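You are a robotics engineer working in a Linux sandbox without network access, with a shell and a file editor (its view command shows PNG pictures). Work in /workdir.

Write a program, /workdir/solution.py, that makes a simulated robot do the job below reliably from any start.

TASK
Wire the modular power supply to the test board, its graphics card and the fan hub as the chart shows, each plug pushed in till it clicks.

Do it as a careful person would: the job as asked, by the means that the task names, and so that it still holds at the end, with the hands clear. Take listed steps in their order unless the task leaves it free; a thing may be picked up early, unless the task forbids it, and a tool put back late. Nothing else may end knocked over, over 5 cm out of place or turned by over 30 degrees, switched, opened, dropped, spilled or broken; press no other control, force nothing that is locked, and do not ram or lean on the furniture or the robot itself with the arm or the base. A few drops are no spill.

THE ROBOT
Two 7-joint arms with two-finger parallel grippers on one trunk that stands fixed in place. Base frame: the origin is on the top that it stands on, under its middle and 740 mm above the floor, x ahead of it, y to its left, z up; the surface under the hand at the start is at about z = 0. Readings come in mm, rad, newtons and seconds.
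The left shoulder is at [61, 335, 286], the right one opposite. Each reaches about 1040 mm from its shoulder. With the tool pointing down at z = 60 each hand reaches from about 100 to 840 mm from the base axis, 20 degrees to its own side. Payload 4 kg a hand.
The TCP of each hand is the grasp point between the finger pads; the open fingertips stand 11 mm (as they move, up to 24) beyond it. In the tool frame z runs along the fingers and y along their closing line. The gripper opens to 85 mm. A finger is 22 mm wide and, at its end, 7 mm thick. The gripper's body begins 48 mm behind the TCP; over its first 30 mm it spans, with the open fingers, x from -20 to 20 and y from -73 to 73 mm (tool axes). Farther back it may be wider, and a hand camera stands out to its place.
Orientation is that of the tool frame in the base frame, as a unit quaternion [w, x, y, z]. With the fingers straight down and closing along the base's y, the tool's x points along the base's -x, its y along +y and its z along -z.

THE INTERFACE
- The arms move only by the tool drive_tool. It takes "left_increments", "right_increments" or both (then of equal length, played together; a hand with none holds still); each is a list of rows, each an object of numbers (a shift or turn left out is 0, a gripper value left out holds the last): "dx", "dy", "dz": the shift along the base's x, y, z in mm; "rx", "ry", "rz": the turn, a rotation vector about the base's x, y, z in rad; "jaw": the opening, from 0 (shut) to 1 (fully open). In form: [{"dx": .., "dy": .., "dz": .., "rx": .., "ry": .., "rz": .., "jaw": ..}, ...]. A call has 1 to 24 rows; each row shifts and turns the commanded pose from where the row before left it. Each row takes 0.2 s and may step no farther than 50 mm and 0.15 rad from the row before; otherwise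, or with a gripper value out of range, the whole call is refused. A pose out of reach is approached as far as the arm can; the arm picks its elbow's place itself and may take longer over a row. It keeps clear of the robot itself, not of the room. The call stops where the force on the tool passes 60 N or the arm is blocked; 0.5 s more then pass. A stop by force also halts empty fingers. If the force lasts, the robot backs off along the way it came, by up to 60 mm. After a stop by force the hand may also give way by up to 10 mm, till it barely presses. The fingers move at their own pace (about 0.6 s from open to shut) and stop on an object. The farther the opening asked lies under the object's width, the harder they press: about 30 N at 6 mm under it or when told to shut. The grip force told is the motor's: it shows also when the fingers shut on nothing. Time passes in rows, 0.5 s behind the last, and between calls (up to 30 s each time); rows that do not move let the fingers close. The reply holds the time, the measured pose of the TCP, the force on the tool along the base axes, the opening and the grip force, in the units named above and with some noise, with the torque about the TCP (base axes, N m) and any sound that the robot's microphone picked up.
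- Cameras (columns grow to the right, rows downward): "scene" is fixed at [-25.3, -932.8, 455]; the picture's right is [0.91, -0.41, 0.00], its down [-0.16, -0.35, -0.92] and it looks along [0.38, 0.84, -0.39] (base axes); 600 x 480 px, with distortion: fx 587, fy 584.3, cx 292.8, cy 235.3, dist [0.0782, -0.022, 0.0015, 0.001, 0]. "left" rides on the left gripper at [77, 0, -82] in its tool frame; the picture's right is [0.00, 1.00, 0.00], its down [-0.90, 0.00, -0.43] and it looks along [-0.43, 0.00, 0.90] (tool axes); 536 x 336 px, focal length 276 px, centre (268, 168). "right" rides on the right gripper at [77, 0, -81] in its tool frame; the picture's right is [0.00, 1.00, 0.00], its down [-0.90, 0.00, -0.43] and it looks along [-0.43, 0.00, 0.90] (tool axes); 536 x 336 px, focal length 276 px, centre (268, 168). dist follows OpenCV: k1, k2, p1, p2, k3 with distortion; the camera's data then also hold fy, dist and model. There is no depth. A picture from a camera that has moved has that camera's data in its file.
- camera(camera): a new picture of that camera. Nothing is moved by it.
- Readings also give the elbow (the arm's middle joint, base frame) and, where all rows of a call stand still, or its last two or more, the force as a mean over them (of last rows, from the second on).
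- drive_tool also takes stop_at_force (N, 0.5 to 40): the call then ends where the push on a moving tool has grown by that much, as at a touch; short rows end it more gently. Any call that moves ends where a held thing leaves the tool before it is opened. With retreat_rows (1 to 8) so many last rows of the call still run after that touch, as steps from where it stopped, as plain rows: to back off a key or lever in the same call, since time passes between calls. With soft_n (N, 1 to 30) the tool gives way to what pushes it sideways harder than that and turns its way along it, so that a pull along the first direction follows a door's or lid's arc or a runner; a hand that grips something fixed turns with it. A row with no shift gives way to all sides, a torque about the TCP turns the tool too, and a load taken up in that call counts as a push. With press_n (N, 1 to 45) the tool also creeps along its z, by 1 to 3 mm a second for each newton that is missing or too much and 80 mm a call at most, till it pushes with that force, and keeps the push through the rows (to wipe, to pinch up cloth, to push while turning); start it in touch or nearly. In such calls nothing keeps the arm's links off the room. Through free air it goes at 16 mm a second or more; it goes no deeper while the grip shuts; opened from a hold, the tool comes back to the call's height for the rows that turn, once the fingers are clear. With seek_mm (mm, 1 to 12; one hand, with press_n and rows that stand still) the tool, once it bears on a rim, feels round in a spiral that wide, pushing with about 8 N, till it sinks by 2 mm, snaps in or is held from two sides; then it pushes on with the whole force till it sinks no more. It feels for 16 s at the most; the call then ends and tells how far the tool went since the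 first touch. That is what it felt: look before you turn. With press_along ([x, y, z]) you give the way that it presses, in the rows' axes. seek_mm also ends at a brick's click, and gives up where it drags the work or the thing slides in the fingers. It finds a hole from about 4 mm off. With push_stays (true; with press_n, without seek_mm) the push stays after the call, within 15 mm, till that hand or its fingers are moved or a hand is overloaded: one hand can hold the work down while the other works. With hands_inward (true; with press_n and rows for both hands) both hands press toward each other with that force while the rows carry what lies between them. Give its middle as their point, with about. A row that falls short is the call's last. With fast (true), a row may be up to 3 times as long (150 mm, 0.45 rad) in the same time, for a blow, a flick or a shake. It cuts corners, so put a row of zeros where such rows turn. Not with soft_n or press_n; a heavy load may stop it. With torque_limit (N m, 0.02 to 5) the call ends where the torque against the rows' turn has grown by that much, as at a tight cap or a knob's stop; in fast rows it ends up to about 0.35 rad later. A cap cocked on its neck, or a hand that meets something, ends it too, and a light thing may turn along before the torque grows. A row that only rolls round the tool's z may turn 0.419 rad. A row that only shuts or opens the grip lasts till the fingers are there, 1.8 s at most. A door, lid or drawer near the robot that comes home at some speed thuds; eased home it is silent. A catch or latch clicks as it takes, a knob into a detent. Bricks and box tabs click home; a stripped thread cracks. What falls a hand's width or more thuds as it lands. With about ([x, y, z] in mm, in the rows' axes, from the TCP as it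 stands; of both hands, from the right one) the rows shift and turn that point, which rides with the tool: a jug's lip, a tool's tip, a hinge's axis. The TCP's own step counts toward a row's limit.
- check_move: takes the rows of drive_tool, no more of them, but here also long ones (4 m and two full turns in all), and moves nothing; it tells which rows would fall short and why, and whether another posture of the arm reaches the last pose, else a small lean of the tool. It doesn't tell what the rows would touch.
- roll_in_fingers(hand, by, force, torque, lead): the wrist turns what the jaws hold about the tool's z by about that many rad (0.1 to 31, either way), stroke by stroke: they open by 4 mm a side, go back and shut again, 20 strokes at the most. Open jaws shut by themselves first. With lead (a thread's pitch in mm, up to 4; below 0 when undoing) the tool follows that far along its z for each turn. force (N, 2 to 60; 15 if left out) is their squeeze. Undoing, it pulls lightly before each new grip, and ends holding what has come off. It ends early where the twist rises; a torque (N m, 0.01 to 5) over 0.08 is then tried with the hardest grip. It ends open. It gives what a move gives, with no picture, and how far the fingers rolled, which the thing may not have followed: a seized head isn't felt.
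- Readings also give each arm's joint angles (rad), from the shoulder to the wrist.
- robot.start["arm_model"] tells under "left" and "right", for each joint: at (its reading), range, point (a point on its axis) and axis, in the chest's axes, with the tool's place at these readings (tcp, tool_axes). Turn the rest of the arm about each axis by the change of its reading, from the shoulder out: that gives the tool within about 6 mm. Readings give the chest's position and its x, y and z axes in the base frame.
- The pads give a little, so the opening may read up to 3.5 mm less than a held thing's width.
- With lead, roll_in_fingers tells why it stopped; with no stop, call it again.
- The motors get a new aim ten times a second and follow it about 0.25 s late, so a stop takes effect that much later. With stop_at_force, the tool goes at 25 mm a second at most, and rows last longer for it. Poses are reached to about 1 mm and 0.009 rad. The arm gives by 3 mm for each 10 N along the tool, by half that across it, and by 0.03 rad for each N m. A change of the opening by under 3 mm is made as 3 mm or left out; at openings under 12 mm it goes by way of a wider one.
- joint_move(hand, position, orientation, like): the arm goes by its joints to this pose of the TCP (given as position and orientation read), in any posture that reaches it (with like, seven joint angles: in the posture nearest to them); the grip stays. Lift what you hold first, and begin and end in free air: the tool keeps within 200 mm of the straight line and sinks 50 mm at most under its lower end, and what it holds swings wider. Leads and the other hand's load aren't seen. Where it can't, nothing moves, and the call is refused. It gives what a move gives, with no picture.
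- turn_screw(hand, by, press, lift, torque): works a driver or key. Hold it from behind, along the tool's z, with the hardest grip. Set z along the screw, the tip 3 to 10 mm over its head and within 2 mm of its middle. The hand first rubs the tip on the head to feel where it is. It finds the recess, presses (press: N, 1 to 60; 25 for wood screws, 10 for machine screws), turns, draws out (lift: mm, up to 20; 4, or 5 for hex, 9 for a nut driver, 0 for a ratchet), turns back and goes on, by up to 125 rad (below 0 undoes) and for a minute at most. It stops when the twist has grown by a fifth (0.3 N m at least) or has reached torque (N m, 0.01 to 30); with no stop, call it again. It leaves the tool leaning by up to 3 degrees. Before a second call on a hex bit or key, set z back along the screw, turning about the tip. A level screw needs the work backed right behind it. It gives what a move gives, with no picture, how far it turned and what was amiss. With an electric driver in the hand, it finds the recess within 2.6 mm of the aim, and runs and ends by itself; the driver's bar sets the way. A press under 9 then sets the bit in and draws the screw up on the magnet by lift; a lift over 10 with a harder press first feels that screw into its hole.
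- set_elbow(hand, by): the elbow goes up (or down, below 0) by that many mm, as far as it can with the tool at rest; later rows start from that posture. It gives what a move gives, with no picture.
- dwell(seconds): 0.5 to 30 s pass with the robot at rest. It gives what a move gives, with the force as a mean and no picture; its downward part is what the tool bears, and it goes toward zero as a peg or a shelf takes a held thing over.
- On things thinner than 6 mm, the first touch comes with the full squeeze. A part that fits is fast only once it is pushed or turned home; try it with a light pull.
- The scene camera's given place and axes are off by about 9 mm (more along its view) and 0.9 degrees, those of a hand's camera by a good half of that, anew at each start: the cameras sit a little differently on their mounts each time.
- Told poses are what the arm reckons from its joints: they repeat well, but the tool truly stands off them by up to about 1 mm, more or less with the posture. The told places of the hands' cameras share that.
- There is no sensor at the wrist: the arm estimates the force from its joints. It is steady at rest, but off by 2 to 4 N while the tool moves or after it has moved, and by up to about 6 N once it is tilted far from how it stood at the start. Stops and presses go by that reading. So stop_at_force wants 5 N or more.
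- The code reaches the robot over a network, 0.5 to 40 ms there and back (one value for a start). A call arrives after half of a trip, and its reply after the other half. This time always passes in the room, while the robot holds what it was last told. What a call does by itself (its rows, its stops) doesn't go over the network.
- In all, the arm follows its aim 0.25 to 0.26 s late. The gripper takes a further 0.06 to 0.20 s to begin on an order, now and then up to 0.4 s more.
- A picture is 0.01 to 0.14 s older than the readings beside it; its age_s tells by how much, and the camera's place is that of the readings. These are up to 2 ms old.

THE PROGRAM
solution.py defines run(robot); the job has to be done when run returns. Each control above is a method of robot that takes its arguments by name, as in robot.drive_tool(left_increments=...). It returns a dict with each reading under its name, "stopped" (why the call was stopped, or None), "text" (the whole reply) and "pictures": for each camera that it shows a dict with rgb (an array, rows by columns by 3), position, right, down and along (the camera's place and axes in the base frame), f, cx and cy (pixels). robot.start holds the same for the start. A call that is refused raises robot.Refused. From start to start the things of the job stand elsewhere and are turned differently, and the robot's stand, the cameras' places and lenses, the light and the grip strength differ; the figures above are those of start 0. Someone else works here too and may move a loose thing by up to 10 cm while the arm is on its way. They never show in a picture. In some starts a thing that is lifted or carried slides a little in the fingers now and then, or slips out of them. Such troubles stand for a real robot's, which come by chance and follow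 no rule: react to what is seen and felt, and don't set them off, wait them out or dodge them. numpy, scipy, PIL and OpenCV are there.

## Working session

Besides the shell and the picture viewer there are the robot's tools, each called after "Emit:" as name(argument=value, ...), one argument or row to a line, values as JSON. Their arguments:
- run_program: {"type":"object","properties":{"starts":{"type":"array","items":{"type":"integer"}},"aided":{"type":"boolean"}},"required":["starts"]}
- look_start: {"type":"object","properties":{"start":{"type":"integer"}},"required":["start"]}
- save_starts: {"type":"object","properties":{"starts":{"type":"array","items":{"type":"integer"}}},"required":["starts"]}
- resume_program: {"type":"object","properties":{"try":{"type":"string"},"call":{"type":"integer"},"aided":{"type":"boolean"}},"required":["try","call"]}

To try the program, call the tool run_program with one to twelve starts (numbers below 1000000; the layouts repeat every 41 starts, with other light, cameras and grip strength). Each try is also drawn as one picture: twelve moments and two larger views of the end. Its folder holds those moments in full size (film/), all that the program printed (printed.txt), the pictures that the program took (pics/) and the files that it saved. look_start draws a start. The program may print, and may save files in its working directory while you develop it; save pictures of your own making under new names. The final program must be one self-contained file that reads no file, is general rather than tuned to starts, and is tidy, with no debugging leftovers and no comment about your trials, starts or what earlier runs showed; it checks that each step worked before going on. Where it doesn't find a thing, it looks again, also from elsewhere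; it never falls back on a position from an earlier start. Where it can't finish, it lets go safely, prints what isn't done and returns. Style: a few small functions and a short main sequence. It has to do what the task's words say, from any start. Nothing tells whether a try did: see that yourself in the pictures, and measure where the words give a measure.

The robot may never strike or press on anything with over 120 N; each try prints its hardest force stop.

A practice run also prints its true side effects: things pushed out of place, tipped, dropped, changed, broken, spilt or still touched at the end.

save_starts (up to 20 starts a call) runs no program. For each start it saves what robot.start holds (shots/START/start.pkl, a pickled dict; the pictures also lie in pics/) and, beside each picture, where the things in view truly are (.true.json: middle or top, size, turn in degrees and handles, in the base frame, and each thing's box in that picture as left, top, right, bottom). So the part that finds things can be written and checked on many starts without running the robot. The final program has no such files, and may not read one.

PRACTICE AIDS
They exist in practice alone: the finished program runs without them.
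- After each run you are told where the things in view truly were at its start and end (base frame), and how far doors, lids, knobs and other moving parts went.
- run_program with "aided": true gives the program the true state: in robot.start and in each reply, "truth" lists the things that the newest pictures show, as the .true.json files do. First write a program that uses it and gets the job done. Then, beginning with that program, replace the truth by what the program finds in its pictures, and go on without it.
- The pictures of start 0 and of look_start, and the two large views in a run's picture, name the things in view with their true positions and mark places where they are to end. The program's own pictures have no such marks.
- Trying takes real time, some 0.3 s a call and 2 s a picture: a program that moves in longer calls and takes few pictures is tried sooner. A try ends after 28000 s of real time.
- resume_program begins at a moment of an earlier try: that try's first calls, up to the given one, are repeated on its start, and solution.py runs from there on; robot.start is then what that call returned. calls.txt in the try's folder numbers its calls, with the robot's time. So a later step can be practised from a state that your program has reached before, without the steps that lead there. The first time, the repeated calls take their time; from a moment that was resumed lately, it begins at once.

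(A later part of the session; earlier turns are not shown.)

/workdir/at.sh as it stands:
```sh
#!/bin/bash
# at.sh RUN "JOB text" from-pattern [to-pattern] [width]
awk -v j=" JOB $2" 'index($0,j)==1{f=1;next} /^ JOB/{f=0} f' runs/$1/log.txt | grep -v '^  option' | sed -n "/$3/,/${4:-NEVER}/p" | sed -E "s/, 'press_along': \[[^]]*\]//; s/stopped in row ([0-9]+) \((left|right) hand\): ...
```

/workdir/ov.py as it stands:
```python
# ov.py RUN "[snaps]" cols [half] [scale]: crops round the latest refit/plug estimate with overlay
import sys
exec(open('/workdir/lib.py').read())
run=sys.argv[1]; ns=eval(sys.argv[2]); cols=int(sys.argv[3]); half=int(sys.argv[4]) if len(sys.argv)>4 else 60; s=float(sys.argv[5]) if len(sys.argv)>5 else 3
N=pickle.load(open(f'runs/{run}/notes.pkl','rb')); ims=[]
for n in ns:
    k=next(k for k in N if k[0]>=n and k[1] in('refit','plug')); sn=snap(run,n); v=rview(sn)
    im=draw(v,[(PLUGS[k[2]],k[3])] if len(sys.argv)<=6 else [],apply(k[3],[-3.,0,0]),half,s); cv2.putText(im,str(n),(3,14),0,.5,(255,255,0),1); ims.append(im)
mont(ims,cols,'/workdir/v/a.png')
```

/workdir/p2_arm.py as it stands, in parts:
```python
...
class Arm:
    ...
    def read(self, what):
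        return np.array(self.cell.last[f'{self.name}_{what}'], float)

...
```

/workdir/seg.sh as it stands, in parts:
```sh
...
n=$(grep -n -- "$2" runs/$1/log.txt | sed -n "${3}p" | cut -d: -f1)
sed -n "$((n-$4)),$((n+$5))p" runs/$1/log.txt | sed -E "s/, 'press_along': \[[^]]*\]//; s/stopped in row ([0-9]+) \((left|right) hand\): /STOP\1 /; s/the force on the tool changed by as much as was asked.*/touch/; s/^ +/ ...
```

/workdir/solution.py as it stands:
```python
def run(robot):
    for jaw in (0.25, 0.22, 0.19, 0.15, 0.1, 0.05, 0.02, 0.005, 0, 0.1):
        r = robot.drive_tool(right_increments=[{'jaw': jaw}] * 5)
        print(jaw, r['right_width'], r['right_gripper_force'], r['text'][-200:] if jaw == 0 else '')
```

```bash
cd /workdir && cat > t24.py <<'E'
import re,sys,glob
for f in sorted(glob.glob('runs/01[679]_start*/log.txt'),key=lambda f:(int(f.split('start')[1].split('/')[0]),f)):
    job=None; seq=[]; out=[]; prev=None
    for l in open(f):
        if l.startswith(' JOB'):
            job=l.split(); job=job[1][:3]+'-'+job[2][0]; seq=[]
        m=re.search(r"'press_n': (\d+)",l); w=re.search(r' w ([\d.]+) ([\d.]+)',l)
        if m: prev=(m.group(1),w.group(1),w.group(2))
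        if 'snap' in l and 'heard' in l:
            out.append(f"{job}:{'p'+m.group(1) if m else 'after'+(prev[0] if prev else '')} w{w.group(1) if w else ''} g{w.group(2) if w else ''}")
    print(f.split('/')[1],' | '.join(out))
E
python t24.py; ./at.sh 019_start17 "black power supply 0" "hop 0 1.8" "^ok" 130;  ./at.sh 019_start10 "red power supply 0" "hop 0 0" "^ok" 130
```

```text
016_start3 None:p23 w52.8 g36.7 | None:p23 w52.4 g36.5 | None:p20 w9.5 g22.7
017_start3 bla-t:p18 w52.4 g37.2 | blu-p:p18 w22.8 g36.4 | blu-f:p23 w24.7 g37.0 | whi-t:p23 w18.6 g36.6 | whi-p:p23 w18.6 g37.2 | red-t:p23 w14.4 g36.5
019_start3 bla-p:p20 w52.4 g37.1 | blu-p:after45 w22.8 g36.7 | blu-p:p20 w22.8 g36.5 | blu-f:p27 w22.8 g36.7 | whi-t:p20 w18.6 g36.3 | red-t:p27 w14.4 g37.0 | red-p:p20 w14.4 g36.5
017_start9 blu-f:p23 w22.8 g30.7 | whi-t:p23 w18.7 g31.1 | whi-p:p30 w11.9 g16.9 | red-t:p12 w15.0 g30.3
019_start9 bla-p:p20 w52.4 g30.7 | blu-p:p20 w22.8 g31.0 | blu-f:p20 w22.8 g30.8 | whi-t:p27 w18.7 g30.7 | red-t:p12 w15.0 g31.0 | red-p:p12 w15.0 g30.4
016_start10 None:p38 w38.1 g19.8
017_start10 bla-p:p30 w38.1 g3.7 | bla-t:p23 w52.4 g40.9 | blu-p:p23 w22.7 g40.9 | whi-p:p18 w18.9 g40.9 | red-t:p38 w10.8 g19.1
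019_start10 bla-p:p30 w37.5 g3.6 | blu-p:after45 w22.7 g40.6 | blu-p:p20 w22.7 g40.6 | blu-f:p27 w22.7 g41.0 | whi-t:p20 w18.9 g40.8 | red-t:p20 w14.3 g40.7 | red-p:after45 w13.2 g23.4
016_start17 None:p18 w52.3 g32.0
017_start17 bla-p:p45 w36.7 g0.7 | blu-p:after45 w10.1 g19.3 | whi-t:p14 w18.7 g32.1 | whi-p:p38 w14.8 g19.4 | red-t:p18 w14.4 g33.5 | red-p:p23 w14.8 g32.6
019_start17 bla-p:after45 w33.5 g1.7 | blu-p:p27 w22.6 g32.4 | red-t:p20 w14.4 g32.6 | red-p:p27 w14.8 g32.7
hop 0 1.8 0.0 2.7 [-0.4 0.9]
#96 dr l 153.9 [411.8,-106.5,48.3] F [-19.4,5.9,3.8] w 52.3 33.2 {press_n: 20} 
#97 dr l 155.4 [413.7,-106.5,47.2] F [-25.8,9.4,4.8] w 52.3 32.6 {press_n: 27} 
depth 6.0 False
#98 dr l 156.1 [413.6,-106.4,46.9] F [-9.4,-5.3,-5.9] w 52.3 32.4 
#99 dr l 156.8 [413.5,-106.4,46.8] F [-7.4,-1.7,-3.3] w 52.3 32.8 
#100 dr l 157.5 [413.4,-106.4,46.7] F [-3.3,-2.6,-4.5] w 52.3 32.8 
#101 dr l 158.2 [413.0,-106.4,46.6] F [-2.3,-1.2,-3.5] w 52.3 32.8 
#102 dr l 159.8 [413.0,-106.5,46.7] F [-1.3,1.3,-0.1] w 66.3 0.0 
#103 dr l 161.1 [392.0,-105.9,49.1] F [0.5,0.9,-0.7] w 66.3 0.0 
#104 dr l 162.2 [391.7,-106.0,49.2] F [1.6,1.8,-1.1] w 36.3 0.1 
#105 dr l 162.9 [392.0,-106.5,47.8] F [-2.5,1.9,0.9] w 36.7 0.8 
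#106 dr l 164.5 [392.1,-106.4,47.1] F [-1.2,0.8,-1.0] w 36.3 0.5 {saf: 6} STOP5 touch
#107 dr l 166.0 [393.1,-106.7,46.6] F [-19.9,2.8,1.6] w 37.1 2.4 {press_n: 20} 
#108 dr l 167.5 [394.5,-106.5,46.1] F [-30.1,6.9,4.2] w 37.8 18.8 {press_n: 30} 
#109 dr l 169.0 [394.7,-106.5,46.2] F [-39.0,8.9,8.8] w 37.8 18.1 {press_n: 38} 
#110 dr l 170.5 [394.8,-106.5,46.3] F [-44.9,8.3,10.5] w 37.8 18.6 {press_n: 45} 
wedge [-0.7 1.3] False
#111 dr l 171.2 [395.2,-106.1,48.7] F [-17.6,-0.3,-4.1] w 35.9 12.2 
#112 dr l 173.5 [394.5,-106.3,50.5] F [-3.7,2.7,-0.7] w 33.5 1.7 STOP1 the held thing left the tool; the commanded pose is now the
#113 dr l 174.1 [393.7,-106.1,50.8] F [1.2,0.3,-0.1] w 36.7 0.2 STOP1 the held thing left the tool; the commanded pose is now the 
#114 dr l 175.2 [393.7,-106.0,50.8] F [1.2,0.4,0.1] w 66.7 0.2 
ok bla-p
hop 0 0 1.5 2.7 [-0.1 -0.4]
#1467 dr l 2373.5 [405.5,-184.3,79.2] F [-19.5,6.4,5.6] w 14.3 40.8 {press_n: 20} 
#1468 dr l 2375.0 [406.7,-184.1,78.6] F [-27.4,9.1,7.9] w 14.3 40.9 {press_n: 27} 
depth 5.0 False
#1469 dr l 2375.7 [406.6,-183.7,78.2] F [-8.1,-5.2,-0.1] w 14.3 41.0 
#1470 dr l 2376.4 [406.6,-183.8,78.2] F [-5.8,-1.9,-0.2] w 14.3 41.0 
#1471 dr l 2377.1 [406.5,-183.8,78.1] F [-3.7,-1.5,-0.1] w 14.3 40.4 
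#1472 dr l 2378.2 [409.3,-183.4,81.8] F [0.2,-0.6,0.0] w 29.2 0.1 
#1473 dr l 2379.1 [388.8,-183.2,82.8] F [-1.3,-1.3,0.3] w 29.2 0.0 
#1474 dr l 2380.2 [388.8,-183.3,82.7] F [-0.8,-1.5,0.3] w 8.9 0.2 
#1475 dr l 2380.9 [390.1,-183.2,82.5] F [-4.0,-0.2,1.1] w 9.2 2.3 
#1476 dr l 2382.7 [392.6,-183.0,82.4] F [1.0,-0.2,0.6] w 10.5 17.0 {saf: 6} STOP6 touch
#1477 dr l 2384.3 [397.4,-182.4,81.9] F [-0.3,4.3,0.8] w 13.2 17.6 {press_n: 20} STOP5 the held thing left the tool; the commanded
#1478 dr l 2385.9 [398.3,-183.0,81.8] F [-29.5,13.5,10.0] w 13.2 23.8 {press_n: 30} 
#1479 dr l 2387.4 [398.6,-183.1,81.7] F [-37.9,15.7,12.1] w 13.2 23.7 {press_n: 38} 
#1480 dr l 2388.9 [399.2,-183.5,81.6] F [-38.5,13.9,12.5] w 13.2 23.6 {press_n: 45} 
wedge [0.8 5.5] False
#1481 dr l 2389.6 [400.4,-182.2,82.5] F [-24.8,1.3,-0.7] w 13.2 23.4 {heard: snap}
#1482 dr l 2390.3 [400.2,-182.0,82.7] F [-12.2,-6.6,-3.9] w 13.2 23.2 
#1483 dr l 2391.0 [400.0,-182.1,82.7] F [-8.2,-3.1,-1.6] w 13.2 24.1 
#1484 dr l 2391.7 [399.9,-182.1,82.6] F [-5.2,-2.9,-0.6] w 13.2 22.9 
#1485 dr l 2392.4 [399.8,-182.2,82.4] F [-2.7,-2.9,-1.0] w 13.2 22.9 
#1486 dr l 2393.4 [402.4,-180.9,83.7] F [0.0,-1.1,-0.8] w 29.2 0.1 
ok red-p
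```

```bash
cd /workdir && ./at.sh 019_start17 "black power supply 0" "ready" "hop 0 1.8" 130 | tail -9; cat > x1.py <<'E'
import numpy as np
def show(r,h,tag):
    print(tag, r[h+'_position'], r[h+'_orientation'], r[h+'_contact_force'], r[h+'_ft_torque'], r.get('heard',''), (r['stopped'] or '')[:60])
def run(robot):
    h='left'; r=robot.start; show(r,h,'start')
    for f in (12,20,20,27,27):
        try:
            r=robot.drive_tool(left_increments=[{}]*5, press_n=f, press_along=[1,0,0], soft_n=3); show(r,h,f)
        except robot.Refused as e:
            print(e); break
        if 'snap' in str(r.get('heard')): break
E
cp x1.py solution.py
```

```text
#89 dr l 146.4 [407.9,-106.6,47.6] F [-12.9,4.0,4.5] w 52.3 32.7 {press_n: 12} 
hop 0 0 0.6 0.6 [-0.2 -0.1]
#90 dr l 147.2 [407.8,-105.7,48.6] F [-3.9,0.0,-5.1] w 52.3 32.7 
#91 dr l 147.8 [407.8,-105.7,48.5] F [-2.2,-0.3,-4.3] w 52.3 32.8 
#92 dr l 148.6 [406.8,-104.7,50.0] F [0.5,1.1,-3.1] w 52.3 32.8 
#93 dr l 149.3 [403.7,-106.2,48.3] F [1.3,0.8,-0.6] w 52.3 32.7 
#94 dr l 150.9 [407.1,-105.8,49.4] F [-1.0,1.7,-2.4] w 52.3 32.3 {saf: 6} STOP5 touch
#95 dr l 152.4 [410.0,-106.6,48.6] F [-11.6,5.6,3.5] w 52.3 32.7 {press_n: 12} 
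hop 0 1.8 0.0 2.7 [-0.4 0.9]
```

Emit:
resume_program(
  try="019_start17",
  call=95,
)

```text
start 17: the program ran to its end; ended at 158 s after 4 calls; force stops 0; side effects: wire main plug a is still touched; picture: runs/021_start17/film.png
truly, at the start (base frame, mm): twenty-four-pin power lead middle [307.0, -302.0, 6.0]; black twenty-four-pin plug middle [374.0, -223.0, 7.0], turned -65.0 degrees; black twenty-four-pin plug middle [411.0, -301.0, 7.0], turned -65.0 degrees; eight-pin power lead middle [239.0, 295.0, 6.0]; white eight-pin plug middle [357.0, 275.0, 7.0], turned -109.0 degrees; white eight-pin plug middle [333.0, 232.0, 7.0], turned -109.0 degrees; six-pin power lead middle [341.0, 289.0, 4.0]; red six-pin plug middle [451.0, 292.0, 7.0], turned -102.0 degrees; red six-pin plug middle [441.0, 243.0, 7.0], turned -102.0 degrees; four-pin power lead middle [324.0, -460.0, 3.0]; blue four-pin plug middle [419.0, -469.0, 7.0], turned -112.0 degrees; blue four-pin plug middle [399.0, -519.0, 7.0], turned -112.0 degrees; wiring chart middle [611.0, 227.0, 133.0], turned -93.0 degrees
truly, at the end (base frame, mm): twenty-four-pin power lead middle [305.0, -151.0, 22.0]; black twenty-four-pin plug middle [418.0, -107.0, 32.0], turned -91.0 degrees; black twenty-four-pin plug middle [371.0, -235.0, 7.0], turned -112.0 degrees; eight-pin power lead middle [239.0, 295.0, 6.0]; white eight-pin plug middle [357.0, 275.0, 7.0], turned -109.0 degrees; white eight-pin plug middle [333.0, 232.0, 7.0], turned -109.0 degrees; six-pin power lead middle [341.0, 289.0, 4.0]; red six-pin plug middle [451.0, 292.0, 7.0], turned -102.0 degrees; red six-pin plug middle [441.0, 243.0, 7.0], turned -102.0 degrees; four-pin power lead middle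 [324.0, -460.0, 3.0]; blue four-pin plug middle [419.0, -469.0, 7.0], turned -112.0 degrees; blue four-pin plug middle [399.0, -519.0, 7.0], turned -112.0 degrees; wiring chart middle [611.0, 227.0, 133.0], turned -93.0 degrees
start [409.9, -106.6, 48.5] [-0.091, 0.007, 0.996, 0.005] [-11.6, 5.6, 3.5] [-0.39, 0.21, 0.1]  
12 [410.1, -106.5, 48.6] [-0.091, 0.008, 0.996, 0.004] [-11.7, 3.9, 0.6] [-0.54, 0.28, 0.09]  
20 [411.7, -106.5, 48.5] [-0.097, 0.009, 0.995, 0.004] [-18.8, 3.8, 1.9] [-0.42, 0.34, 0.2]  
20 [412.2, -106.5, 48.4] [-0.098, 0.011, 0.995, 0.005] [-19.8, 2.5, 1.1] [-0.47, 0.38, 0.17]  
27 [416.6, -106.5, 47.6] [-0.09, 0.009, 0.996, 0.009] [-24.3, 3.1, -2.3] [-0.37, 0.09, 0.4] snap
```

```bash
cd /workdir && cat > t25.py <<'E'
import re,sys,numpy as np
for run in sys.argv[1:]:
    L=open(f'runs/{run}/log.txt').read().split('\n'); out=''; first=False
    for i,l in enumerate(L):
        if l.startswith(' JOB'): job=l.split(); out=''; n=0
        if l.startswith(' pick'): pk=l.split()[1:5]
        if l.startswith('  take'): pk=['take']+l.split()[1:2]
        if l.startswith('  sockets'):
            sn=[k for k in L[i-2:i] if 'snap' in k][0].split()[2]; r=L[i+1]
            if 'refit' not in r: continue
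            a=[np.array(x.split(),float) for x in re.findall(r'\[([^]]*)\]',r.split(' z [')[0])]; t=re.search(r'tilt (\d+)',r)
            if len(a)<5: continue
            if n==0: out=f"{run[9:]:>2} {job[1][:3]}-{job[2][0]} {' '.join(pk):22} s{sn:3} prior {np.round(a[4]+a[2][:3],0).astype(int)}"
            if n<3: out+=f" | {np.round(a[4],0).astype(int)} p{a[2][4]:+.0f} t{t.group(1)} q{a[3][1]:.1f}"
            n+=1
            if n==3: print(re.sub(r'\[ +','[',out).replace('  ',' '))
E
python t25.py 019_start3 019_start9 019_start10 019_start17
```

```text
 3 bla-p socket right body 0  s16 prior [0 0 0] | [0 0 1] p-1 t91 q-0.1 | [0 1 2] p-8 t90 q0.2 | [0 2 3] p+2 t83 q-0.4
 3 bla-p socket right body 10  s40 prior [1 1 1] | [0 0 2] p-6 t93 q0.5 | [0 0 0] p+8 t87 q-0.0 | [0 0 0] p-1 t95 q0.4
 3 bla-t socket left body 60  s68 prior [0 0 1] | [0 0 0] p-2 t1 q-0.1 | [0 0 -1] p-2 t1 q-0.2 | [-1 0 0] p-14 t4 q-0.2
 3 blu-p socket right body -10 s88 prior [0 -1 -1] | [1 0 0] p+4 t88 q-0.4 | [13 0 -1] p-3 t91 q0.5 | [13 0 -2] p-4 t88 q0.3
 3 blu-p socket left body -10  s112 prior [0 0 1] | [0 0 0] p-2 t88 q-0.3 | [0 0 1] p+1 t87 q-0.4 | [0 0 1] p+0 t87 q-0.5
 3 blu-f socket left body 50  s140 prior [0 0 0] | [1 0 0] p+1 t2 q-0.2 | [-1 1 0] p-7 t1 q-0.3 | [-4 1 0] p+6 t7 q-0.1
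 3 whi-t take 90        s160 prior [0 0 1] | [-1 0 1] p-4 t3 q0.3 | [-1 0 0] p-9 t1 q0.1 | [0 0 -1] p+2 t10 q-0.3
 3 whi-t take 80        s182 prior [-2 1 -2] | [-1 1 0] p+5 t5 q-0.1 | [-1 1 0] p+0 t2 q-0.3 | [0 0 0] p-2 t1 q-0.4
 3 red-t take 80        s324 prior [0 0 0] | [-1 -1 1] p+1 t1 q0.0 | [-2 0 3] p-2 t2 q0.1 | [-2 0 2] p+2 t2 q0.0
 3 red-p take 0         s350 prior [-1 0 1] | [0 0 0] p-3 t92 q0.1 | [0 0 1] p-1 t89 q-0.1 | [1 0 0] p+0 t88 q-0.3
 9 bla-p socket left body -10  s16 prior [1 1 1] | [0 1 0] p-3 t91 q0.5 | [-1 0 1] p-1 t88 q0.1 | [4 1 1] p+4 t87 q0.2
 9 bla-p socket right body 0  s40 prior [0 -2 1] | [0 0 1] p-2 t92 q0.1 | [1 0 1] p-2 t90 q0.3 | [0 -1 1] p-0 t88 q0.2
 9 blu-p socket right body -10 s76 prior [-1 0 0] | [0 0 1] p+3 t88 q-0.3 | [2 0 -1] p-1 t91 q-0.3 | [11 -1 -1] p-1 t90 q0.4
 9 blu-p socket right body -10 s100 prior [-1 0 -1] | [0 0 -1] p+0 t88 q-0.0 | [0 1 -1] p+0 t89 q-0.3 | [2 0 -5] p-1 t89 q-0.4
 9 blu-p socket left body 0   s110 prior [1  1 -10] | [0 0 1] p+7 t83 q0.2 | [0 0 1] p+3 t90 q0.3 | [1 0 1] p-0 t93 q0.3
 9 blu-f take 90        s134 prior [-1 0 1] | [0 0 1] p-2 t2 q0.1 | [0 0 0] p+0 t1 q0.0 | [0 0 0] p-2 t1 q-0.2
 9 whi-t take 80        s166 prior [-1 1 1] | [0 0 0] p+5 t4 q0.2 | [-1 0 0] p+0 t0 q0.0 | [-1 0 1] p-1 t2 q-0.1
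 9 whi-p socket left body -20  s180 prior [1 0 1] | [-1 0 4] p-6 t86 q0.3 | [-1 0 5] p+0 t81 q0.2 | [-1 0 4] p-2 t81 q0.3
 9 whi-p socket right body -10 s190 prior [0 1 0] | [1 1 -2] p-4 t91 q-0.0 | [0 1 0] p+1 t87 q-0.2 | [2 0 -6] p-4 t88 q-0.4
 9 red-t take 90        s222 prior [0 0 0] | [0 0 1] p+3 t3 q-0.0 | [-1 0 1] p-0 t2 q-0.1 | [-3 -1 2] p-2 t1 q-0.2
 9 red-p take -20        s255 prior [-1 1 -3] | [1 0 -2] p+2 t90 q-0.2 | [0 0 -2] p-2 t92 q-0.1 | [0 0 -3] p-6 t90 q-0.0
 9 red-p take -30        s283 prior [0 0 0] | [0 0 0] p-1 t90 q0.2 | [4 0 0] p-2 t90 q0.4 | [8 -1 -1] p-0 t87 q0.5
10 bla-p socket right body 0  s16 prior [1 -2 0] | [2 -1 2] p-1 t91 q0.3 | [2 -1 1] p-2 t90 q0.3 | [3 -2 -2] p+8 t88 q0.4
10 bla-t socket left body 60  s33 prior [-1 0 2] | [-1 0 2] p-7 t6 q0.0 | [-2 0 3] p-12 t1 q0.0 | [-1 0 3] p+8 t13 q-0.2
10 blu-p socket right body 0  s62 prior [0 -1 -1] | [1 -2 2] p+2 t89 q-0.2 | [2 -1 2] p-3 t95 q-0.5 | [13 0 -2] p-4 t92 q-0.2
10 blu-p socket left body 10  s86 prior [0 0 -1] | [0 0 0] p+0 t89 q0.4 | [0 0 0] p+1 t90 q0.3 | [1 0 0] p-0 t90 q0.2
10 blu-f socket left body 50  s100 prior [1 1 0] | [2 0 0] p-1 t0 q0.2 | [2 0 0] p-0 t1 q0.1 | [2 0 0] p+1 t2 q0.0
10 whi-t take 80        s122 prior [1 -1 1] | [2 -1 0] p-2 t3 q0.1 | [1 -2 0] p-9 t0 q0.2 | [1 -1 1] p+1 t7 q0.2
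10 whi-p socket left body 0   s136 prior [0 0 0] | [0 0 0] p+2 t86 q0.1 | [-1 0 3] p-4 t88 q-0.0 | [0 0 1] p+2 t84 q-0.3
10 whi-p socket right body 0  s146 prior [0 -1 -1] | [0 -2 0] p+3 t86 q-0.1 | [1 -1 0] p-0 t89 q-0.2 | [0 -1 -2] p+11 t89 q-0.2
10 whi-p socket right body -10 s156 prior [2 -1 -2] | [0 -2 -5] p-2 t111 q-0.5 | [6 -2 -4] p-20 t109 q-0.4 | [9 -2 -6] p+4 t91 q-0.3
10 red-t take 110        s204 prior [0 1 0] | [2 1 -2] p-3 t0 q-0.1 | [1 1 -1] p-1 t2 q-0.1 | [1 2 -4] p+1 t3 q-0.3
10 red-p take 10        s225 prior [2 0 -2] | [0 0 0] p-3 t91 q0.4 | [-2 0 2] p-2 t88 q0.3 | [-1 0 1] p+1 t87 q0.2
17 bla-p socket left body 0   s16 prior [0 1 0] | [-2 0 0] p-2 t91 q0.3 | [-3 0 2] p-0 t88 q-0.2 | [-2 -1 2] p-7 t88 q-0.5
17 bla-t socket left body 60  s30 prior [7 -2 0] | [2 -1 -3] p+1 t2 q-0.1 | [1 -1 -1] p-2 t1 q-0.2 | [3 1 -4] p+2 t1 q-0.2
17 blu-p socket right body 0  s97 prior [1 2 0] | [1 2 1] p+2 t89 q-0.1 | [3 1 -2] p-5 t91 q-0.2 | [2 0 -1] p+0 t87 q-0.5
17 blu-f socket left body 50  s111 prior [0 -2 0] | [0 -1 0] p-1 t2 q0.2 | [1 0 0] p+4 t2 q0.1 | [0 -1 0] p-1 t4 q0.0
17 whi-t take 100        s205 prior [-2 -1 2] | [-2 -1 1] p-4 t2 q-0.2 | [0 0 0] p+4 t6 q-0.4 | [-1 -1 0] p-8 t2 q-0.4
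17 whi-t take 90        s258 prior [2 1 0] | [0 2 0] p+4 t3 q-0.1 | [9 2 -4] p-0 t8 q-0.5 | [10  2 -10] p-13 t3 q-0.6
17 red-t take 90        s338 prior [-4 -1 3] | [0 0 1] p+4 t3 q-0.1 | [0 -1 2] p+0 t1 q-0.1 | [0 0 2] p-2 t1 q-0.2
17 red-p take 40        s365 prior [0 0 -1] | [-3 -1 -4] p-2 t90 q0.2 | [0 -2 -4] p+0 t87 q0.3 | [-3 0 -4] p-0 t88 q0.3
```

```bash
cd /workdir && python ov.py 019_start17 "[30,34,36,38,31,35,37,39]" 4 70 3 && ./at.sh 019_start17 "black test board 0" "^ pick" "depth" 140 | grep -v snap | awk 'NR<48'
```

```text
pick socket left body 60 -20 [ 380.1 -239. 7.3 1.4 -0.8 -22.3] 53
#150 jm r 247.0 [339.2,-195.9,222.2] e 0.4 dq 0.08 F [0.3,-2.2,0.0] w 85.0 
#151 jm r 249.8 [547.9,-58.3,348.3] e 0.9 dq 0.07 F [-1.1,-1.4,-1.8] w 85.0 
#152 jm r 252.6 [642.8,-238.9,517.7] e 0.2 dq 0.05 F [-1.3,-0.7,2.0] w 85.0 
#153 jm r 255.6 [512.6,-435.2,455.0] e 0.4 dq 0.06 F [1.4,-1.5,1.0] w 85.0 
#154 jm r 258.2 [249.9,-399.9,400.3] e 0.3 dq 0.03 F [0.5,-1.4,-0.6] w 85.0 
#155 dr l 258.9 [249.5,399.9,400.0] F [2.2,0.6,-0.5] w 66.7 0.1 
#156 jm l 261.7 [349.2,78.9,401.3] e 0.4 dq 0.05 F [1.1,2.4,0.0] w 66.7 
#157 jm l 264.4 [328.5,-183.2,397.1] e 0.5 dq 0.05 F [0.5,1.3,-0.5] w 66.7 
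#158 jm l 267.1 [301.8,-281.5,317.7] e 0.9 dq 0.02 F [-0.1,0.0,-1.4] w 66.7 
#159 jm l 269.9 [272.6,-195.1,189.0] e 0.3 dq 0.01 F [0.9,-0.8,-1.6] w 66.7 
#160 jm l 271.4 [313.2,-211.3,51.1] e 0.6 dq 0.01 F [-0.9,-1.0,-0.3] w 66.7 
#161 dr l 272.3 [337.3,-221.3,37.3] F [-1.1,0.0,0.3] w 66.7 0.0 
refit black [ 380.3 -237.7 6.6] [-22 3 1] [-0.4 1.3 -0.7 -0.9 3.7 0.7] [0.32 0.63] | truth-est [ 0.1 -0.6 -1.9] yaw -22.0 tilt 87 z [-1.0,15
#163 dr l 273.6 [348.9,-224.7,29.3] F [-1.1,0.1,0.6] w 66.7 0.1 
#164 dr l 275.3 [360.2,-231.2,22.9] F [-3.2,0.6,4.5] w 66.7 0.1 {saf: 8} 
#165 dr l 276.9 [360.7,-230.9,23.2] F [-2.0,-1.2,3.6] w 52.3 32.5 
#166 dr l 278.1 [361.9,-230.4,46.2] F [-0.7,0.1,-3.5] w 52.3 33.1 
#167 jm l 279.3 [361.6,-230.4,116.3] e 0.3 dq 0.01 F [-0.1,0.0,-4.5] w 52.3 
#168 jm l 282.4 [370.0,-178.5,117.5] e 0.7 dq 0.01 F [-0.6,0.5,-1.1] w 52.3 
#169 REFUSED joint_move it found no way there; nothing moved
#170 dr l 285.2 [379.3,-125.6,117.8] F [-1.4,-1.0,-0.3] w 52.3 32.4 {saf: 18} 
#171 REFUSED joint_move it found no way there; nothing moved
#172 dr l 287.8 [388.0,-73.9,120.2] F [-1.3,-2.0,-0.4] w 52.3 32.1 {saf: 18} 
#173 REFUSED joint_move it found no way there; nothing moved
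#174 dr l 290.5 [395.5,-19.2,120.2] F [-0.1,-1.7,-1.4] w 52.3 33.6 {saf: 18} 
#175 REFUSED joint_move it found no way there; nothing moved
#176 dr l 292.4 [396.9,-21.7,85.3] F [-0.5,-1.3,0.0] w 52.3 33.1 {saf: 18} 
#177 jm r 294.0 [208.1,-401.9,328.5] e 0.7 dq 0.04 F [0.7,-2.5,0.8] w 85.0 
#178 jm r 296.5 [239.4,-114.5,383.0] e 0.5 dq 0.02 F [0.5,-1.3,-1.4] w 85.0 
#179 jm r 298.9 [201.0,81.2,503.0] e 0.3 dq 0.02 F [0.2,0.6,-2.8] w 85.0 
#180 jm r 301.2 [230.4,130.2,386.8] e 0.5 dq 0.13 F [0.7,-1.7,0.0] w 85.0 
#181 jm r 303.6 [257.4,-5.5,221.5] e 0.6 dq 0.2 F [0.3,-1.2,0.5] w 85.0 
#182 jm r 305.6 [302.7,-31.5,163.2] e 0.5 dq 0.06 F [0.4,-2.3,-0.1] w 85.0 
sockets [ 0.5 0. -2.4] [-3. 3. 1.8]
refit black [396.8 -8.3 60.4] [ 156 87 -113] [ 4.4 -1.1 3.2 0.6 0.7 -2. ] [ 0.22 -0.12] | truth-est [ 2.2 -1.1 -3.2] yaw 270.0 tilt 2 z [47.
off [-28.4 -0.9 6.4 0.9 1. -2.4]
#186 dr l 307.8 [397.8,-15.3,75.4] F [-0.1,-1.9,-0.6] w 52.3 33.0 
sockets [ 0.3 0.4 -2.6] [-1. 0.1 0.8]
refit black [398.4 0.7 49. ] [-83 88 7] [ 1.4 -0.2 -2.6 -0.2 -1.9 0.3] [ 0.22 -0.17] | truth-est [ 0.8 -1.3 -0.9] yaw -89.0 tilt 1 z [38.0,7
off [-16.8 0.3 -2.3 -0.3 -1.7 0.2]
#189 dr l 309.9 [397.4,-18.2,71.1] F [0.0,-1.3,-1.4] w 52.3 32.8 
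sockets [ 0.3 0.1 -2.7] [-0.9 -0.3 1.7]
refit black [397.5 -5.3 47.1] [ 101 88 -171] [-1.9 -0.5 3.7 -2.2 2.2 -0.3] [ 0.22 -0.16] | truth-est [ 3. 0.6 -4.3] yaw -90.0 tilt 1 z [34.0
off [-14.9 -0.2 3.6 -2. 2.1 -0.4]
#192 dr l 312.1 [396.5,-14.4,69.6] F [-0.9,-2.1,0.7] w 52.3 33.0 
ready black [397.2 -2.3 45.2] [ 27 90 117] | truth-est [ 1. 0.8 -1.1] yaw -90.0 tilt 1 z [34.0,72.0]
```

View /workdir/v/a.png

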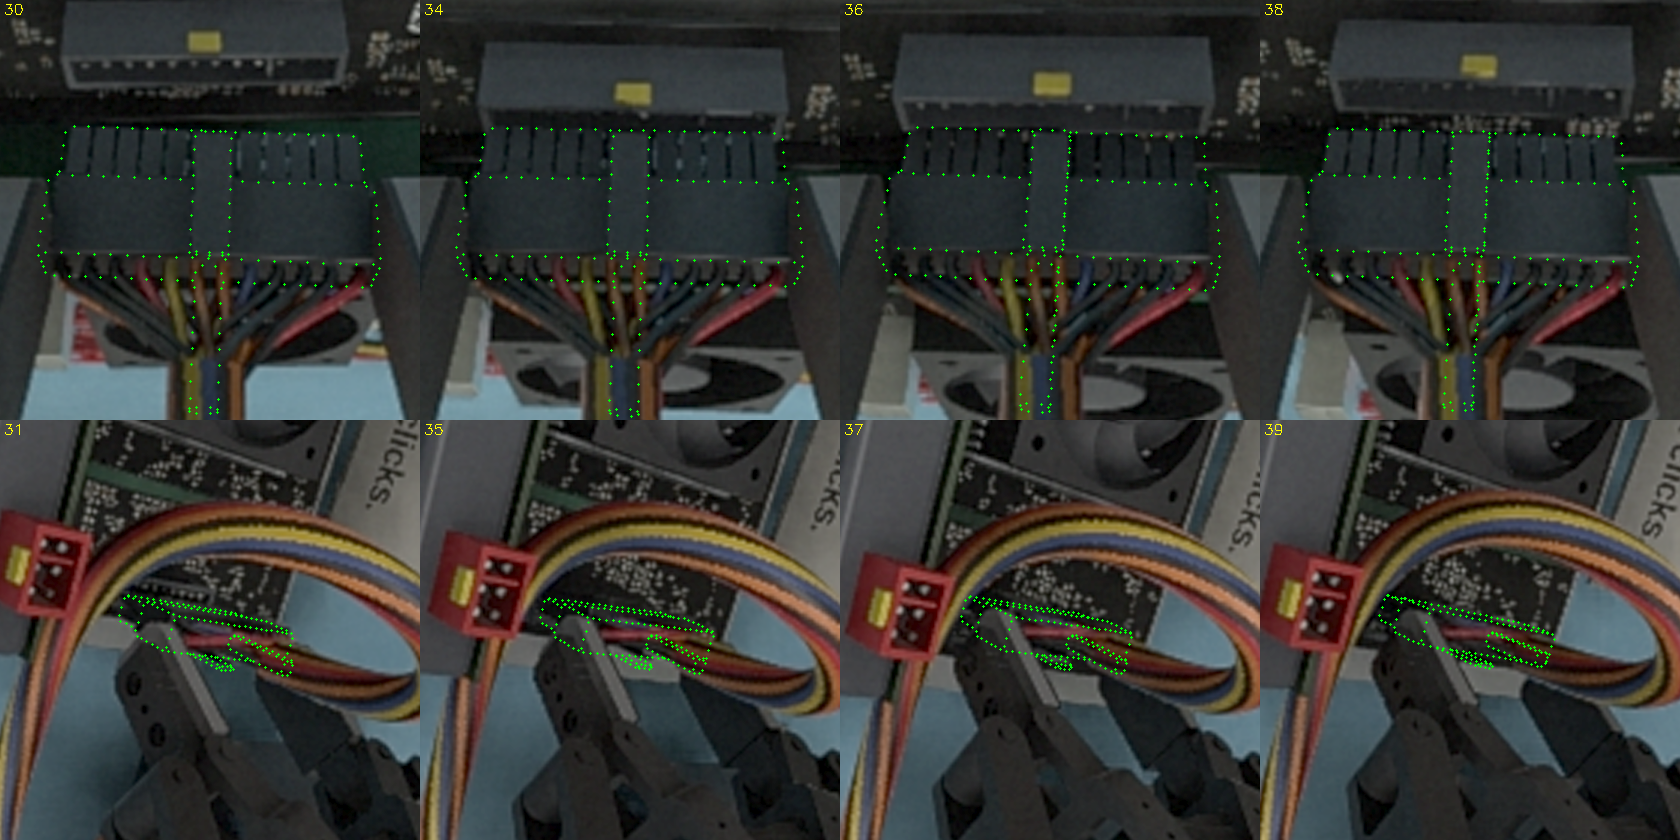

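```bash
cd /workdir && for s in 3 9 10 17; do echo == $s; awk '/^ JOB/{j=$2" "$3" "$NF} /stopped/ && !/changed by as much/ && !/held thing left/ {print j, $0} / jm / {if (match($0,/ e [0-9.]+/)) {e=substr($0,RSTART+3,RLENGTH-3)+0; if (e>8 && $0 !~ /stopped/) print j,$0}}' runs/019_start$s/log.txt | sed -E "s/ T \[[^]]*\]//; s/ +/ /g; s/, /,/g; s/stopped in row//" | cut -c1-215 | awk 'NR<=12'; done
```

```text
== 3
black power 0 #149 dr r 205.6 [364.0,-54.6,42.7] F [0.2,-0.7,-0.7] w 53.2 36.6  2 (right hand): the arm was blocked (hand on something outside); the commanded pose is now the 
black test 2 #507 dr l 812.1 [349.2,33.7,59.5] F [0.8,1.6,-4.5] w 52.4 37.1 {'press_n': 20,'press_along': [-0.0,-0.0,-1.0]}  5 (left hand): the force on the tool passed its limit at 60 N (the readings are from after
blue power 0 #654 dr r 1024.6 [365.4,-132.5,55.1] F [1.8,-1.6,1.0] w 22.8 36.7  1 (right hand): the force on the tool passed its limit at 67 N (the readings are from after the 
blue power 0 #656 dr r 1027.1 [366.5,-132.7,54.1] F [1.3,-0.5,-3.0] w 22.8 36.7  1 (right hand): the force on the tool passed its limit at 67 N (the readings are from after the 
blue power 0 #657 dr r 1028.1 [367.2,-132.5,53.9] F [1.1,-2.3,0.1] w 22.8 37.1  1 (right hand): the force on the tool passed its limit at 69 N (the readings are from after the 
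blue power 0 #658 dr r 1029.1 [367.8,-132.3,53.2] F [0.6,-1.2,0.7] w 23.2 36.6  1 (right hand): the force on the tool passed its limit at 67 N (the readings are from after the 
blue power 0 #659 dr r 1030.1 [367.8,-132.0,53.1] F [0.9,-0.7,0.5] w 23.2 37.2  1 (right hand): the force on the tool passed its limit at 65 N (the readings are from after the 
blue power 0 #660 dr r 1031.1 [367.8,-131.9,52.8] F [0.2,-0.6,0.9] w 23.2 37.0  1 (right hand): the force on the tool passed its limit at 65 N (the readings are from after the 
blue power 0 #661 dr r 1032.1 [368.0,-131.6,53.0] F [-0.9,-0.6,1.6] w 23.2 37.6  1 (right hand): the force on the tool passed its limit at 64 N (the readings are from after the 
blue power 0 #662 dr r 1033.1 [367.9,-131.5,52.7] F [0.3,-1.4,2.5] w 23.2 36.7  1 (right hand): the force on the tool passed its limit at 65 N (the readings are from after the 
blue power 0 #663 dr r 1034.1 [367.9,-131.4,52.5] F [0.0,-2.8,2.7] w 23.2 37.2  1 (right hand): the force on the tool passed its limit at 65 N (the readings are from after the 
blue power 0 #667 dr r 1038.2 [367.3,-132.2,53.6] F [-0.1,-1.6,2.4] w 23.2 36.5  1 (right hand): the force on the tool passed its limit at 67 N (the readings are from after the 
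== 9
blue power 0 #576 dr r 975.8 [313.3,-232.6,53.0] F [-1.1,1.1,2.8] w 23.1 30.4  2 (right hand): the force on the tool passed its limit at 88 N (the readings are from after the 
blue power 0 #577 dr r 976.9 [313.1,-231.9,53.4] F [1.0,0.1,4.8] w 23.5 30.3  2 (right hand): the force on the tool passed its limit at 71 N (the readings are from after the 
blue power 0 #583 dr r 982.9 [312.9,-231.5,53.4] F [1.3,-0.4,2.9] w 23.1 30.7  1 (right hand): the force on the tool passed its limit at 68 N (the readings are from after the 
blue power 0 #588 dr r 988.2 [312.5,-231.6,53.4] F [1.9,0.3,2.1] w 23.1 30.8  1 (right hand): the force on the tool passed its limit at 75 N (the readings are from after the 
blue power 0 #594 dr r 994.0 [312.3,-231.3,53.7] F [0.4,-0.4,4.6] w 23.1 30.7  1 (right hand): the force on the tool passed its limit at 72 N (the readings are from after the 
blue power 0 #600 dr r 999.9 [312.1,-231.5,54.0] F [2.7,-0.1,3.1] w 23.1 30.9 {'stop_at_force': 6}  2 (right hand): the force on the tool passed its limit at 62 N (the readings are from after the 
blue power 1 #705 dr r 1178.3 [315.6,-232.3,49.5] F [-1.8,-2.2,4.2] w 7.5 0.7 {'press_n': 45,'press_along': [1.0,-0.0,0.0]}  3 (right hand): the force on the tool passed its limit at 60 N (the readings are from afte
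blue fan 0 #859 dr r 1447.0 [330.9,-279.9,187.9] F [2.1,-0.3,-0.1] w 34.0 0.1 {'stop_at_force': 12}  3 (right hand): the arm was blocked (forearm on something outside); the commanded pose is now t {'the right forear
white power 0 #1145 dr l 1940.0 [292.7,-157.2,80.6] F [-0.2,-2.7,2.3] w 11.9 18.4 {'press_n': 45,'press_along': [1.0,-0.0,0.0]}  5 (left hand): the arm was blocked; the commanded pose is now the measured one 
red power 2 #1939 jm l 3180.8 [426.8,-203.8,290.6] e 320.5 q [0.7,1.2,0.9,0.2,-1.6,2.1,-1.0] dq 0.58 F [0.6,-0.2,1.4] w 29.6 stopped (left hand): the force on the tool passed its limit at 78 N (the readings are from
red power 2 #1941 dr l 3182.5 [426.0,-203.3,291.2] F [1.0,-0.7,1.8] w 29.6 0.0 {'stop_at_force': 12}  1 (left hand): the arm was blocked; the commanded pose is now the measured one {'the left forearm leant on someth
== 10
black test 0 #229 jm l 360.8 [425.3,-3.1,228.4] e 128.5 q [1.1,0.9,0.4,0.9,0.2,1.9,1.0] dq 0.22 F [-0.1,-6.0,-12.7] w 66.4 stopped (left hand): the arm was blocked (hand on something outside); the commanded pose is 
black test 0 #232 jm l 365.2 [431.2,14.0,211.8] e 165.4 q [1.1,0.9,0.4,1.0,0.2,1.8,1.2] dq 0.3 F [1.5,-2.7,-15.8] w 66.4 stopped (left hand): the arm was blocked (hand on something outside); the commanded pose is no
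black test 0 #235 jm l 369.6 [418.7,6.8,219.5] e 157.6 q [1.1,0.8,0.4,1.1,0.1,1.6,1.5] dq 0.22 F [2.2,-8.3,-18.0] w 66.4 stopped (left hand): the arm was blocked (hand on something outside); the commanded pose is no
black test 1 #236 jm l 371.2 [404.0,-10.1,240.1] e 276.0 q [1.1,0.6,0.4,1.3,-0.1,1.4,1.6] dq 0.52 F [-0.1,-11.1,-17.7] w 65.1 stopped (left hand): the arm was blocked (hand on something outside); the commanded pose 
black test 1 bla-t: the left arm did not get there: stopped (left hand): the arm was blocked (hand on something outside); the commanded pose is now the measured one
white power 1 #948 dr r 1519.9 [394.9,-104.2,77.8] F [-3.3,0.4,2.7] w 13.5 18.8 {'press_n': 45,'press_along': [1.0,-0.01,0.0]}  5 (right hand): the arm was blocked; the commanded pose is now the measured one 
white power 2 #1020 dr r 1634.1 [423.9,-105.9,86.7] F [2.0,-0.5,6.4] w 18.9 40.9  2 (right hand): the force on the tool passed its limit at 69 N (the readings are from after the 
white power 2 #1034 dr r 1645.8 [429.7,-104.0,92.5] F [-0.2,-0.5,1.2] w 18.9 41.0 {'stop_at_force': 6}  1 (right hand): the force on the tool passed its limit at 76 N (the readings are from after the 
white power 2 #1061 dr r 1670.9 [437.0,-107.4,99.6] F [-0.3,-2.6,1.7] w 18.9 40.9  1 (right hand): the force on the tool passed its limit at 68 N (the readings are from after the 
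white power 2 #1065 dr r 1674.0 [433.1,-100.9,97.3] F [-1.0,-1.6,-0.2] w 18.9 40.9  1 (right hand): the force on the tool passed its limit at 68 N (the readings are from after the 
white power 2 #1066 dr r 1675.2 [433.1,-100.5,95.7] F [0.6,-1.2,1.1] w 18.9 40.1  1 (right hand): the force on the tool passed its limit at 60 N (the readings are from after the 
white power 2 #1073 dr r 1682.3 [438.0,-102.4,100.1] F [0.0,-1.6,1.8] w 18.9 40.5  1 (right hand): the force on the tool passed its limit at 64 N (the readings are from after the 
== 17
black test 0 #252 jm l 388.8 [454.7,-115.8,97.8] e 147.9 q [0.6,1.2,-1.2,1.1,-1.8,-1.7,2.8] dq 0.39 F [-6.1,5.5,2.2] w 67.1 stopped (left hand): the arm was blocked (hand on something outside); the commanded pose is
```

```bash
cd /workdir && ./at.sh 019_start9 "black test board 1" "^ pick" "did not get" 170 | tail -7; echo; ./at.sh 019_start10 "red test board 0" "^ handover" "did not get" 170 | tail -8; echo; ./at.sh 019_start9 "black test board 2" "^ pick" "in the way" 170 | tail -7; echo;  ./at.sh 019_start9 "red test board 0" "^ pick" "in the way" 170 | tail -6; echo; ./at.sh 019_start3 "blue fan hub 0" "^  plug" "missed" 170 | grep -v jm;  ./at.sh 019_start3 "blue fan hub 1" "^  plug" "missed" 170 | grep -v jm
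```

```text
#389 dr l 644.0 [250.0,429.8,400.8] F [3.8,-1.9,1.0] w 66.3 0.0 
#390 jm l 646.7 [228.2,338.3,393.1] e 0.6 dq 0.01 F [2.5,-2.8,0.2] w 66.3 
#391 jm l 649.4 [297.3,459.6,625.9] e 1.1 dq 0.02 F [1.1,0.9,0.4] w 66.3 
#392 jm l 658.1 [378.0,275.7,920.8] e 0.7 dq 2.38 F [-5.3,1.4,-0.7] w 66.3 
#393 REFUSED joint_move it found no way there; nothing moved
#394 dr l 663.2 [400.2,165.5,930.8] F [-5.2,1.6,-1.1] w 66.3 0.1 {saf: 18} 
bla-t: the left arm did not get there: None

#1203 dr l 1887.2 [126.0,-56.7,226.5] F [-2.0,0.7,-0.6] w 25.7 0.0 {saf: 12} 
#1204 jm l 1888.9 [152.6,-66.4,216.5] e 0.6 dq 0.02 F [-3.1,0.6,-0.7] w 25.7 
#1205 jm l 1891.8 [139.1,-0.4,437.9] e 0.2 dq 0.04 F [-0.8,-0.7,-0.1] w 25.7 
#1206 jm l 1894.8 [55.0,142.1,626.1] e 0.4 dq 0.01 F [1.6,-2.1,2.1] w 25.7 
#1207 jm l 1897.2 [222.9,243.7,462.9] e 1.0 dq 0.01 F [1.3,-1.9,0.1] w 25.7 
#1208 REFUSED joint_move it found no way there; nothing moved
#1209 dr l 1902.0 [190.0,309.6,382.8] F [-0.2,-2.5,1.2] w 25.7 0.1 {saf: 18} 
red-t: the left arm did not get there: None

#445 dr l 776.7 [280.7,-326.8,31.6] F [-4.9,-5.2,3.5] w 66.3 0.1 
#446 snap 65 left
refit black [ 321.5 -351.6 4.8] [-35 1 0] [-0.2 1.7 -0.4 -0.6 0.6 -0.6] [0.31 0.59] | truth-est [-0. -0.6 0.3] yaw -34.0 tilt 90 z [0.0,15.0]
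#447 dr l 778.1 [289.3,-334.1,29.9] F [-10.6,-3.9,14.6] w 66.3 0.0 
#448 dr l 779.2 [289.9,-335.1,29.7] F [-1.6,-4.5,0.6] w 66.3 0.0 {saf: 8} STOP3 touch
#449 dr l 780.9 [293.2,-337.8,28.8] F [-0.6,-3.2,2.9] w 66.3 0.0 {saf: 14} STOP6 touch
bla-t: something is in the way of the left hand

#1308 snap 207 right
refit red [349.3 288.8 5.7] [21 0 1] [ 0.1 0.3 -0.2 -0.1 1.1 -0.1] [0.34 0.75] | truth-est [-0.3 -0.5 -0.5] yaw 22.0 tilt 90 z [0.0,14.0]
#1309 dr r 2223.2 [312.0,275.2,28.0] F [-5.2,-3.8,0.7] w 28.6 0.0 
#1310 dr r 2224.9 [319.3,278.8,27.1] F [-1.7,-1.1,-1.3] w 28.6 0.1 {saf: 8} STOP6 touch
#1311 dr r 2226.5 [320.9,279.3,27.3] F [-1.1,-3.4,0.8] w 28.6 0.0 {saf: 14} STOP4 touch
red-t: something is in the way of the right hand

plug blue [ 274.8 -307.7 14.2] [-83 -5 -63] 0.11 0.27 0.8 | truth-est [ 0.2 0.2 -0.5] yaw 266.0 tilt 97 z [-2.0,29.0]
pick socket right body 40 -14 [ 274.8 -307.7 14.2 -54.3 41.6 -76.3] 61
#835 dr r 1321.9 [311.0,-327.9,85.6] F [1.9,0.8,-0.3] w 36.9 0.0 
#840 dr r 1330.8 [293.1,-268.2,53.7] F [1.3,-2.2,-0.3] w 36.9 0.1 
#841 snap 124 right
refit blue [ 274.8 -308.2 14.4] [-83 -7 -61] [ 0.5 -0.2 -0.1 1.3 -1. -1.6] [0.32 0.36] | truth-est [-0.3 0.1 -0.3] yaw 266.0 tilt 97 z [-2.0,29.0]
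#842 dr r 1332.2 [290.1,-280.8,43.2] F [0.9,-2.1,-0.3] w 36.9 0.0 
#843 dr r 1333.7 [285.2,-291.5,35.3] F [1.4,-1.8,-0.2] w 36.9 0.0 {saf: 8} 
#844 dr r 1334.6 [283.6,-292.3,37.1] F [-1.0,-2.9,4.0] w 16.3 36.6 
#845 dr r 1336.1 [283.4,-292.2,37.4] F [0.9,-2.1,-0.7] w 36.5 0.0 
blu-f: the jaws missed the plug
plug blue [ 275.7 -307.5 12.9] [-83 -3 -59] 0.12 0.27 0.83 | truth-est [ 0.4 -0.6 0.1] yaw 268.0 tilt 96 z [-1.0,29.0]
pick socket right body 50 -21 [ 275.7 -307.5 12.9 -49.9 40.4 -76.9] 64
#878 dr r 1408.1 [325.4,-271.0,71.2] F [1.8,-1.9,-0.4] w 36.5 0.0 
#885 dr r 1420.8 [280.6,-261.3,48.8] F [1.5,-2.1,-0.5] w 36.5 0.1 
#886 snap 131 right
refit blue [ 275.4 -308.2 13.9] [-83 -5 -57] [ 0.7 -1. 0.2 1.5 -1.1 -1.3] [0.35 0.27] | truth-est [-0.2 0.2 0. ] yaw 268.0 tilt 96 z [-1.0,29.0]
#887 dr r 1422.1 [279.2,-273.1,40.5] F [1.0,-2.1,-0.4] w 36.5 0.0 
#888 dr r 1423.8 [277.8,-285.8,31.9] F [0.7,-2.8,-0.6] w 36.5 0.0 {saf: 8} 
#889 dr r 1424.9 [277.1,-285.8,32.6] F [-0.9,-3.3,2.1] w 15.2 37.0 
#890 dr r 1425.9 [278.4,-285.7,32.0] F [1.3,-2.5,-0.1] w 36.5 0.1 
blu-f: the jaws missed the plug
```

```bash
cd /workdir && cat > x1.py <<'E'
import numpy as np
def run(robot):
    h='left'; r=robot.start; p0=np.array(r[h+'_position'])
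    def d(rows,**k):
        nonlocal r
        r=robot.drive_tool(left_increments=rows,**k); return np.array(r[h+'_position'])-p0
    def to(p,n,**k):
        m=(p0+p-np.array(r[h+'_position']))/n
        return d([dict(dx=m[0],dy=m[1],dz=m[2])]*n,**k)
    for z in (-4,-2,4,0,2,2,3):
        to([-3,0,z],1,stop_at_force=15); a=to([10,0,z],12,stop_at_force=6); out=[a.round(1)]
        for y in (2.5,-5,2.5):
            out.append(d([dict(dy=y/2)]*2+[{}],press_n=10,press_along=[1,0,0]).round(1)); out.append(round(r[h+'_contact_force'][1]))
        print(z,*out,'travel',round(out[1][1]-out[3][1],1),r.get('heard',''),r['t'])
        d([dict(dx=-2)]*3); to([-3,0,z],1)
E
cp x1.py solution.py;  ./at.sh 019_start17 "black power supply 0" "ready" "hop 0 0" 130 | head -3
```

```text
ready black [ 417.4 -106. 28.4] [-1 0 0] | truth-est [-0.6 -2. 2.9] yaw -1.0 tilt 88 z [24.0,41.0]
#87 dr l 142.8 [404.4,-106.1,48.4] F [0.2,0.9,-2.1] w 52.3 32.6 
#88 dr l 144.9 [407.7,-106.1,47.4] F [-0.3,2.1,-3.0] w 52.3 32.7 {saf: 6} STOP8 touch
```

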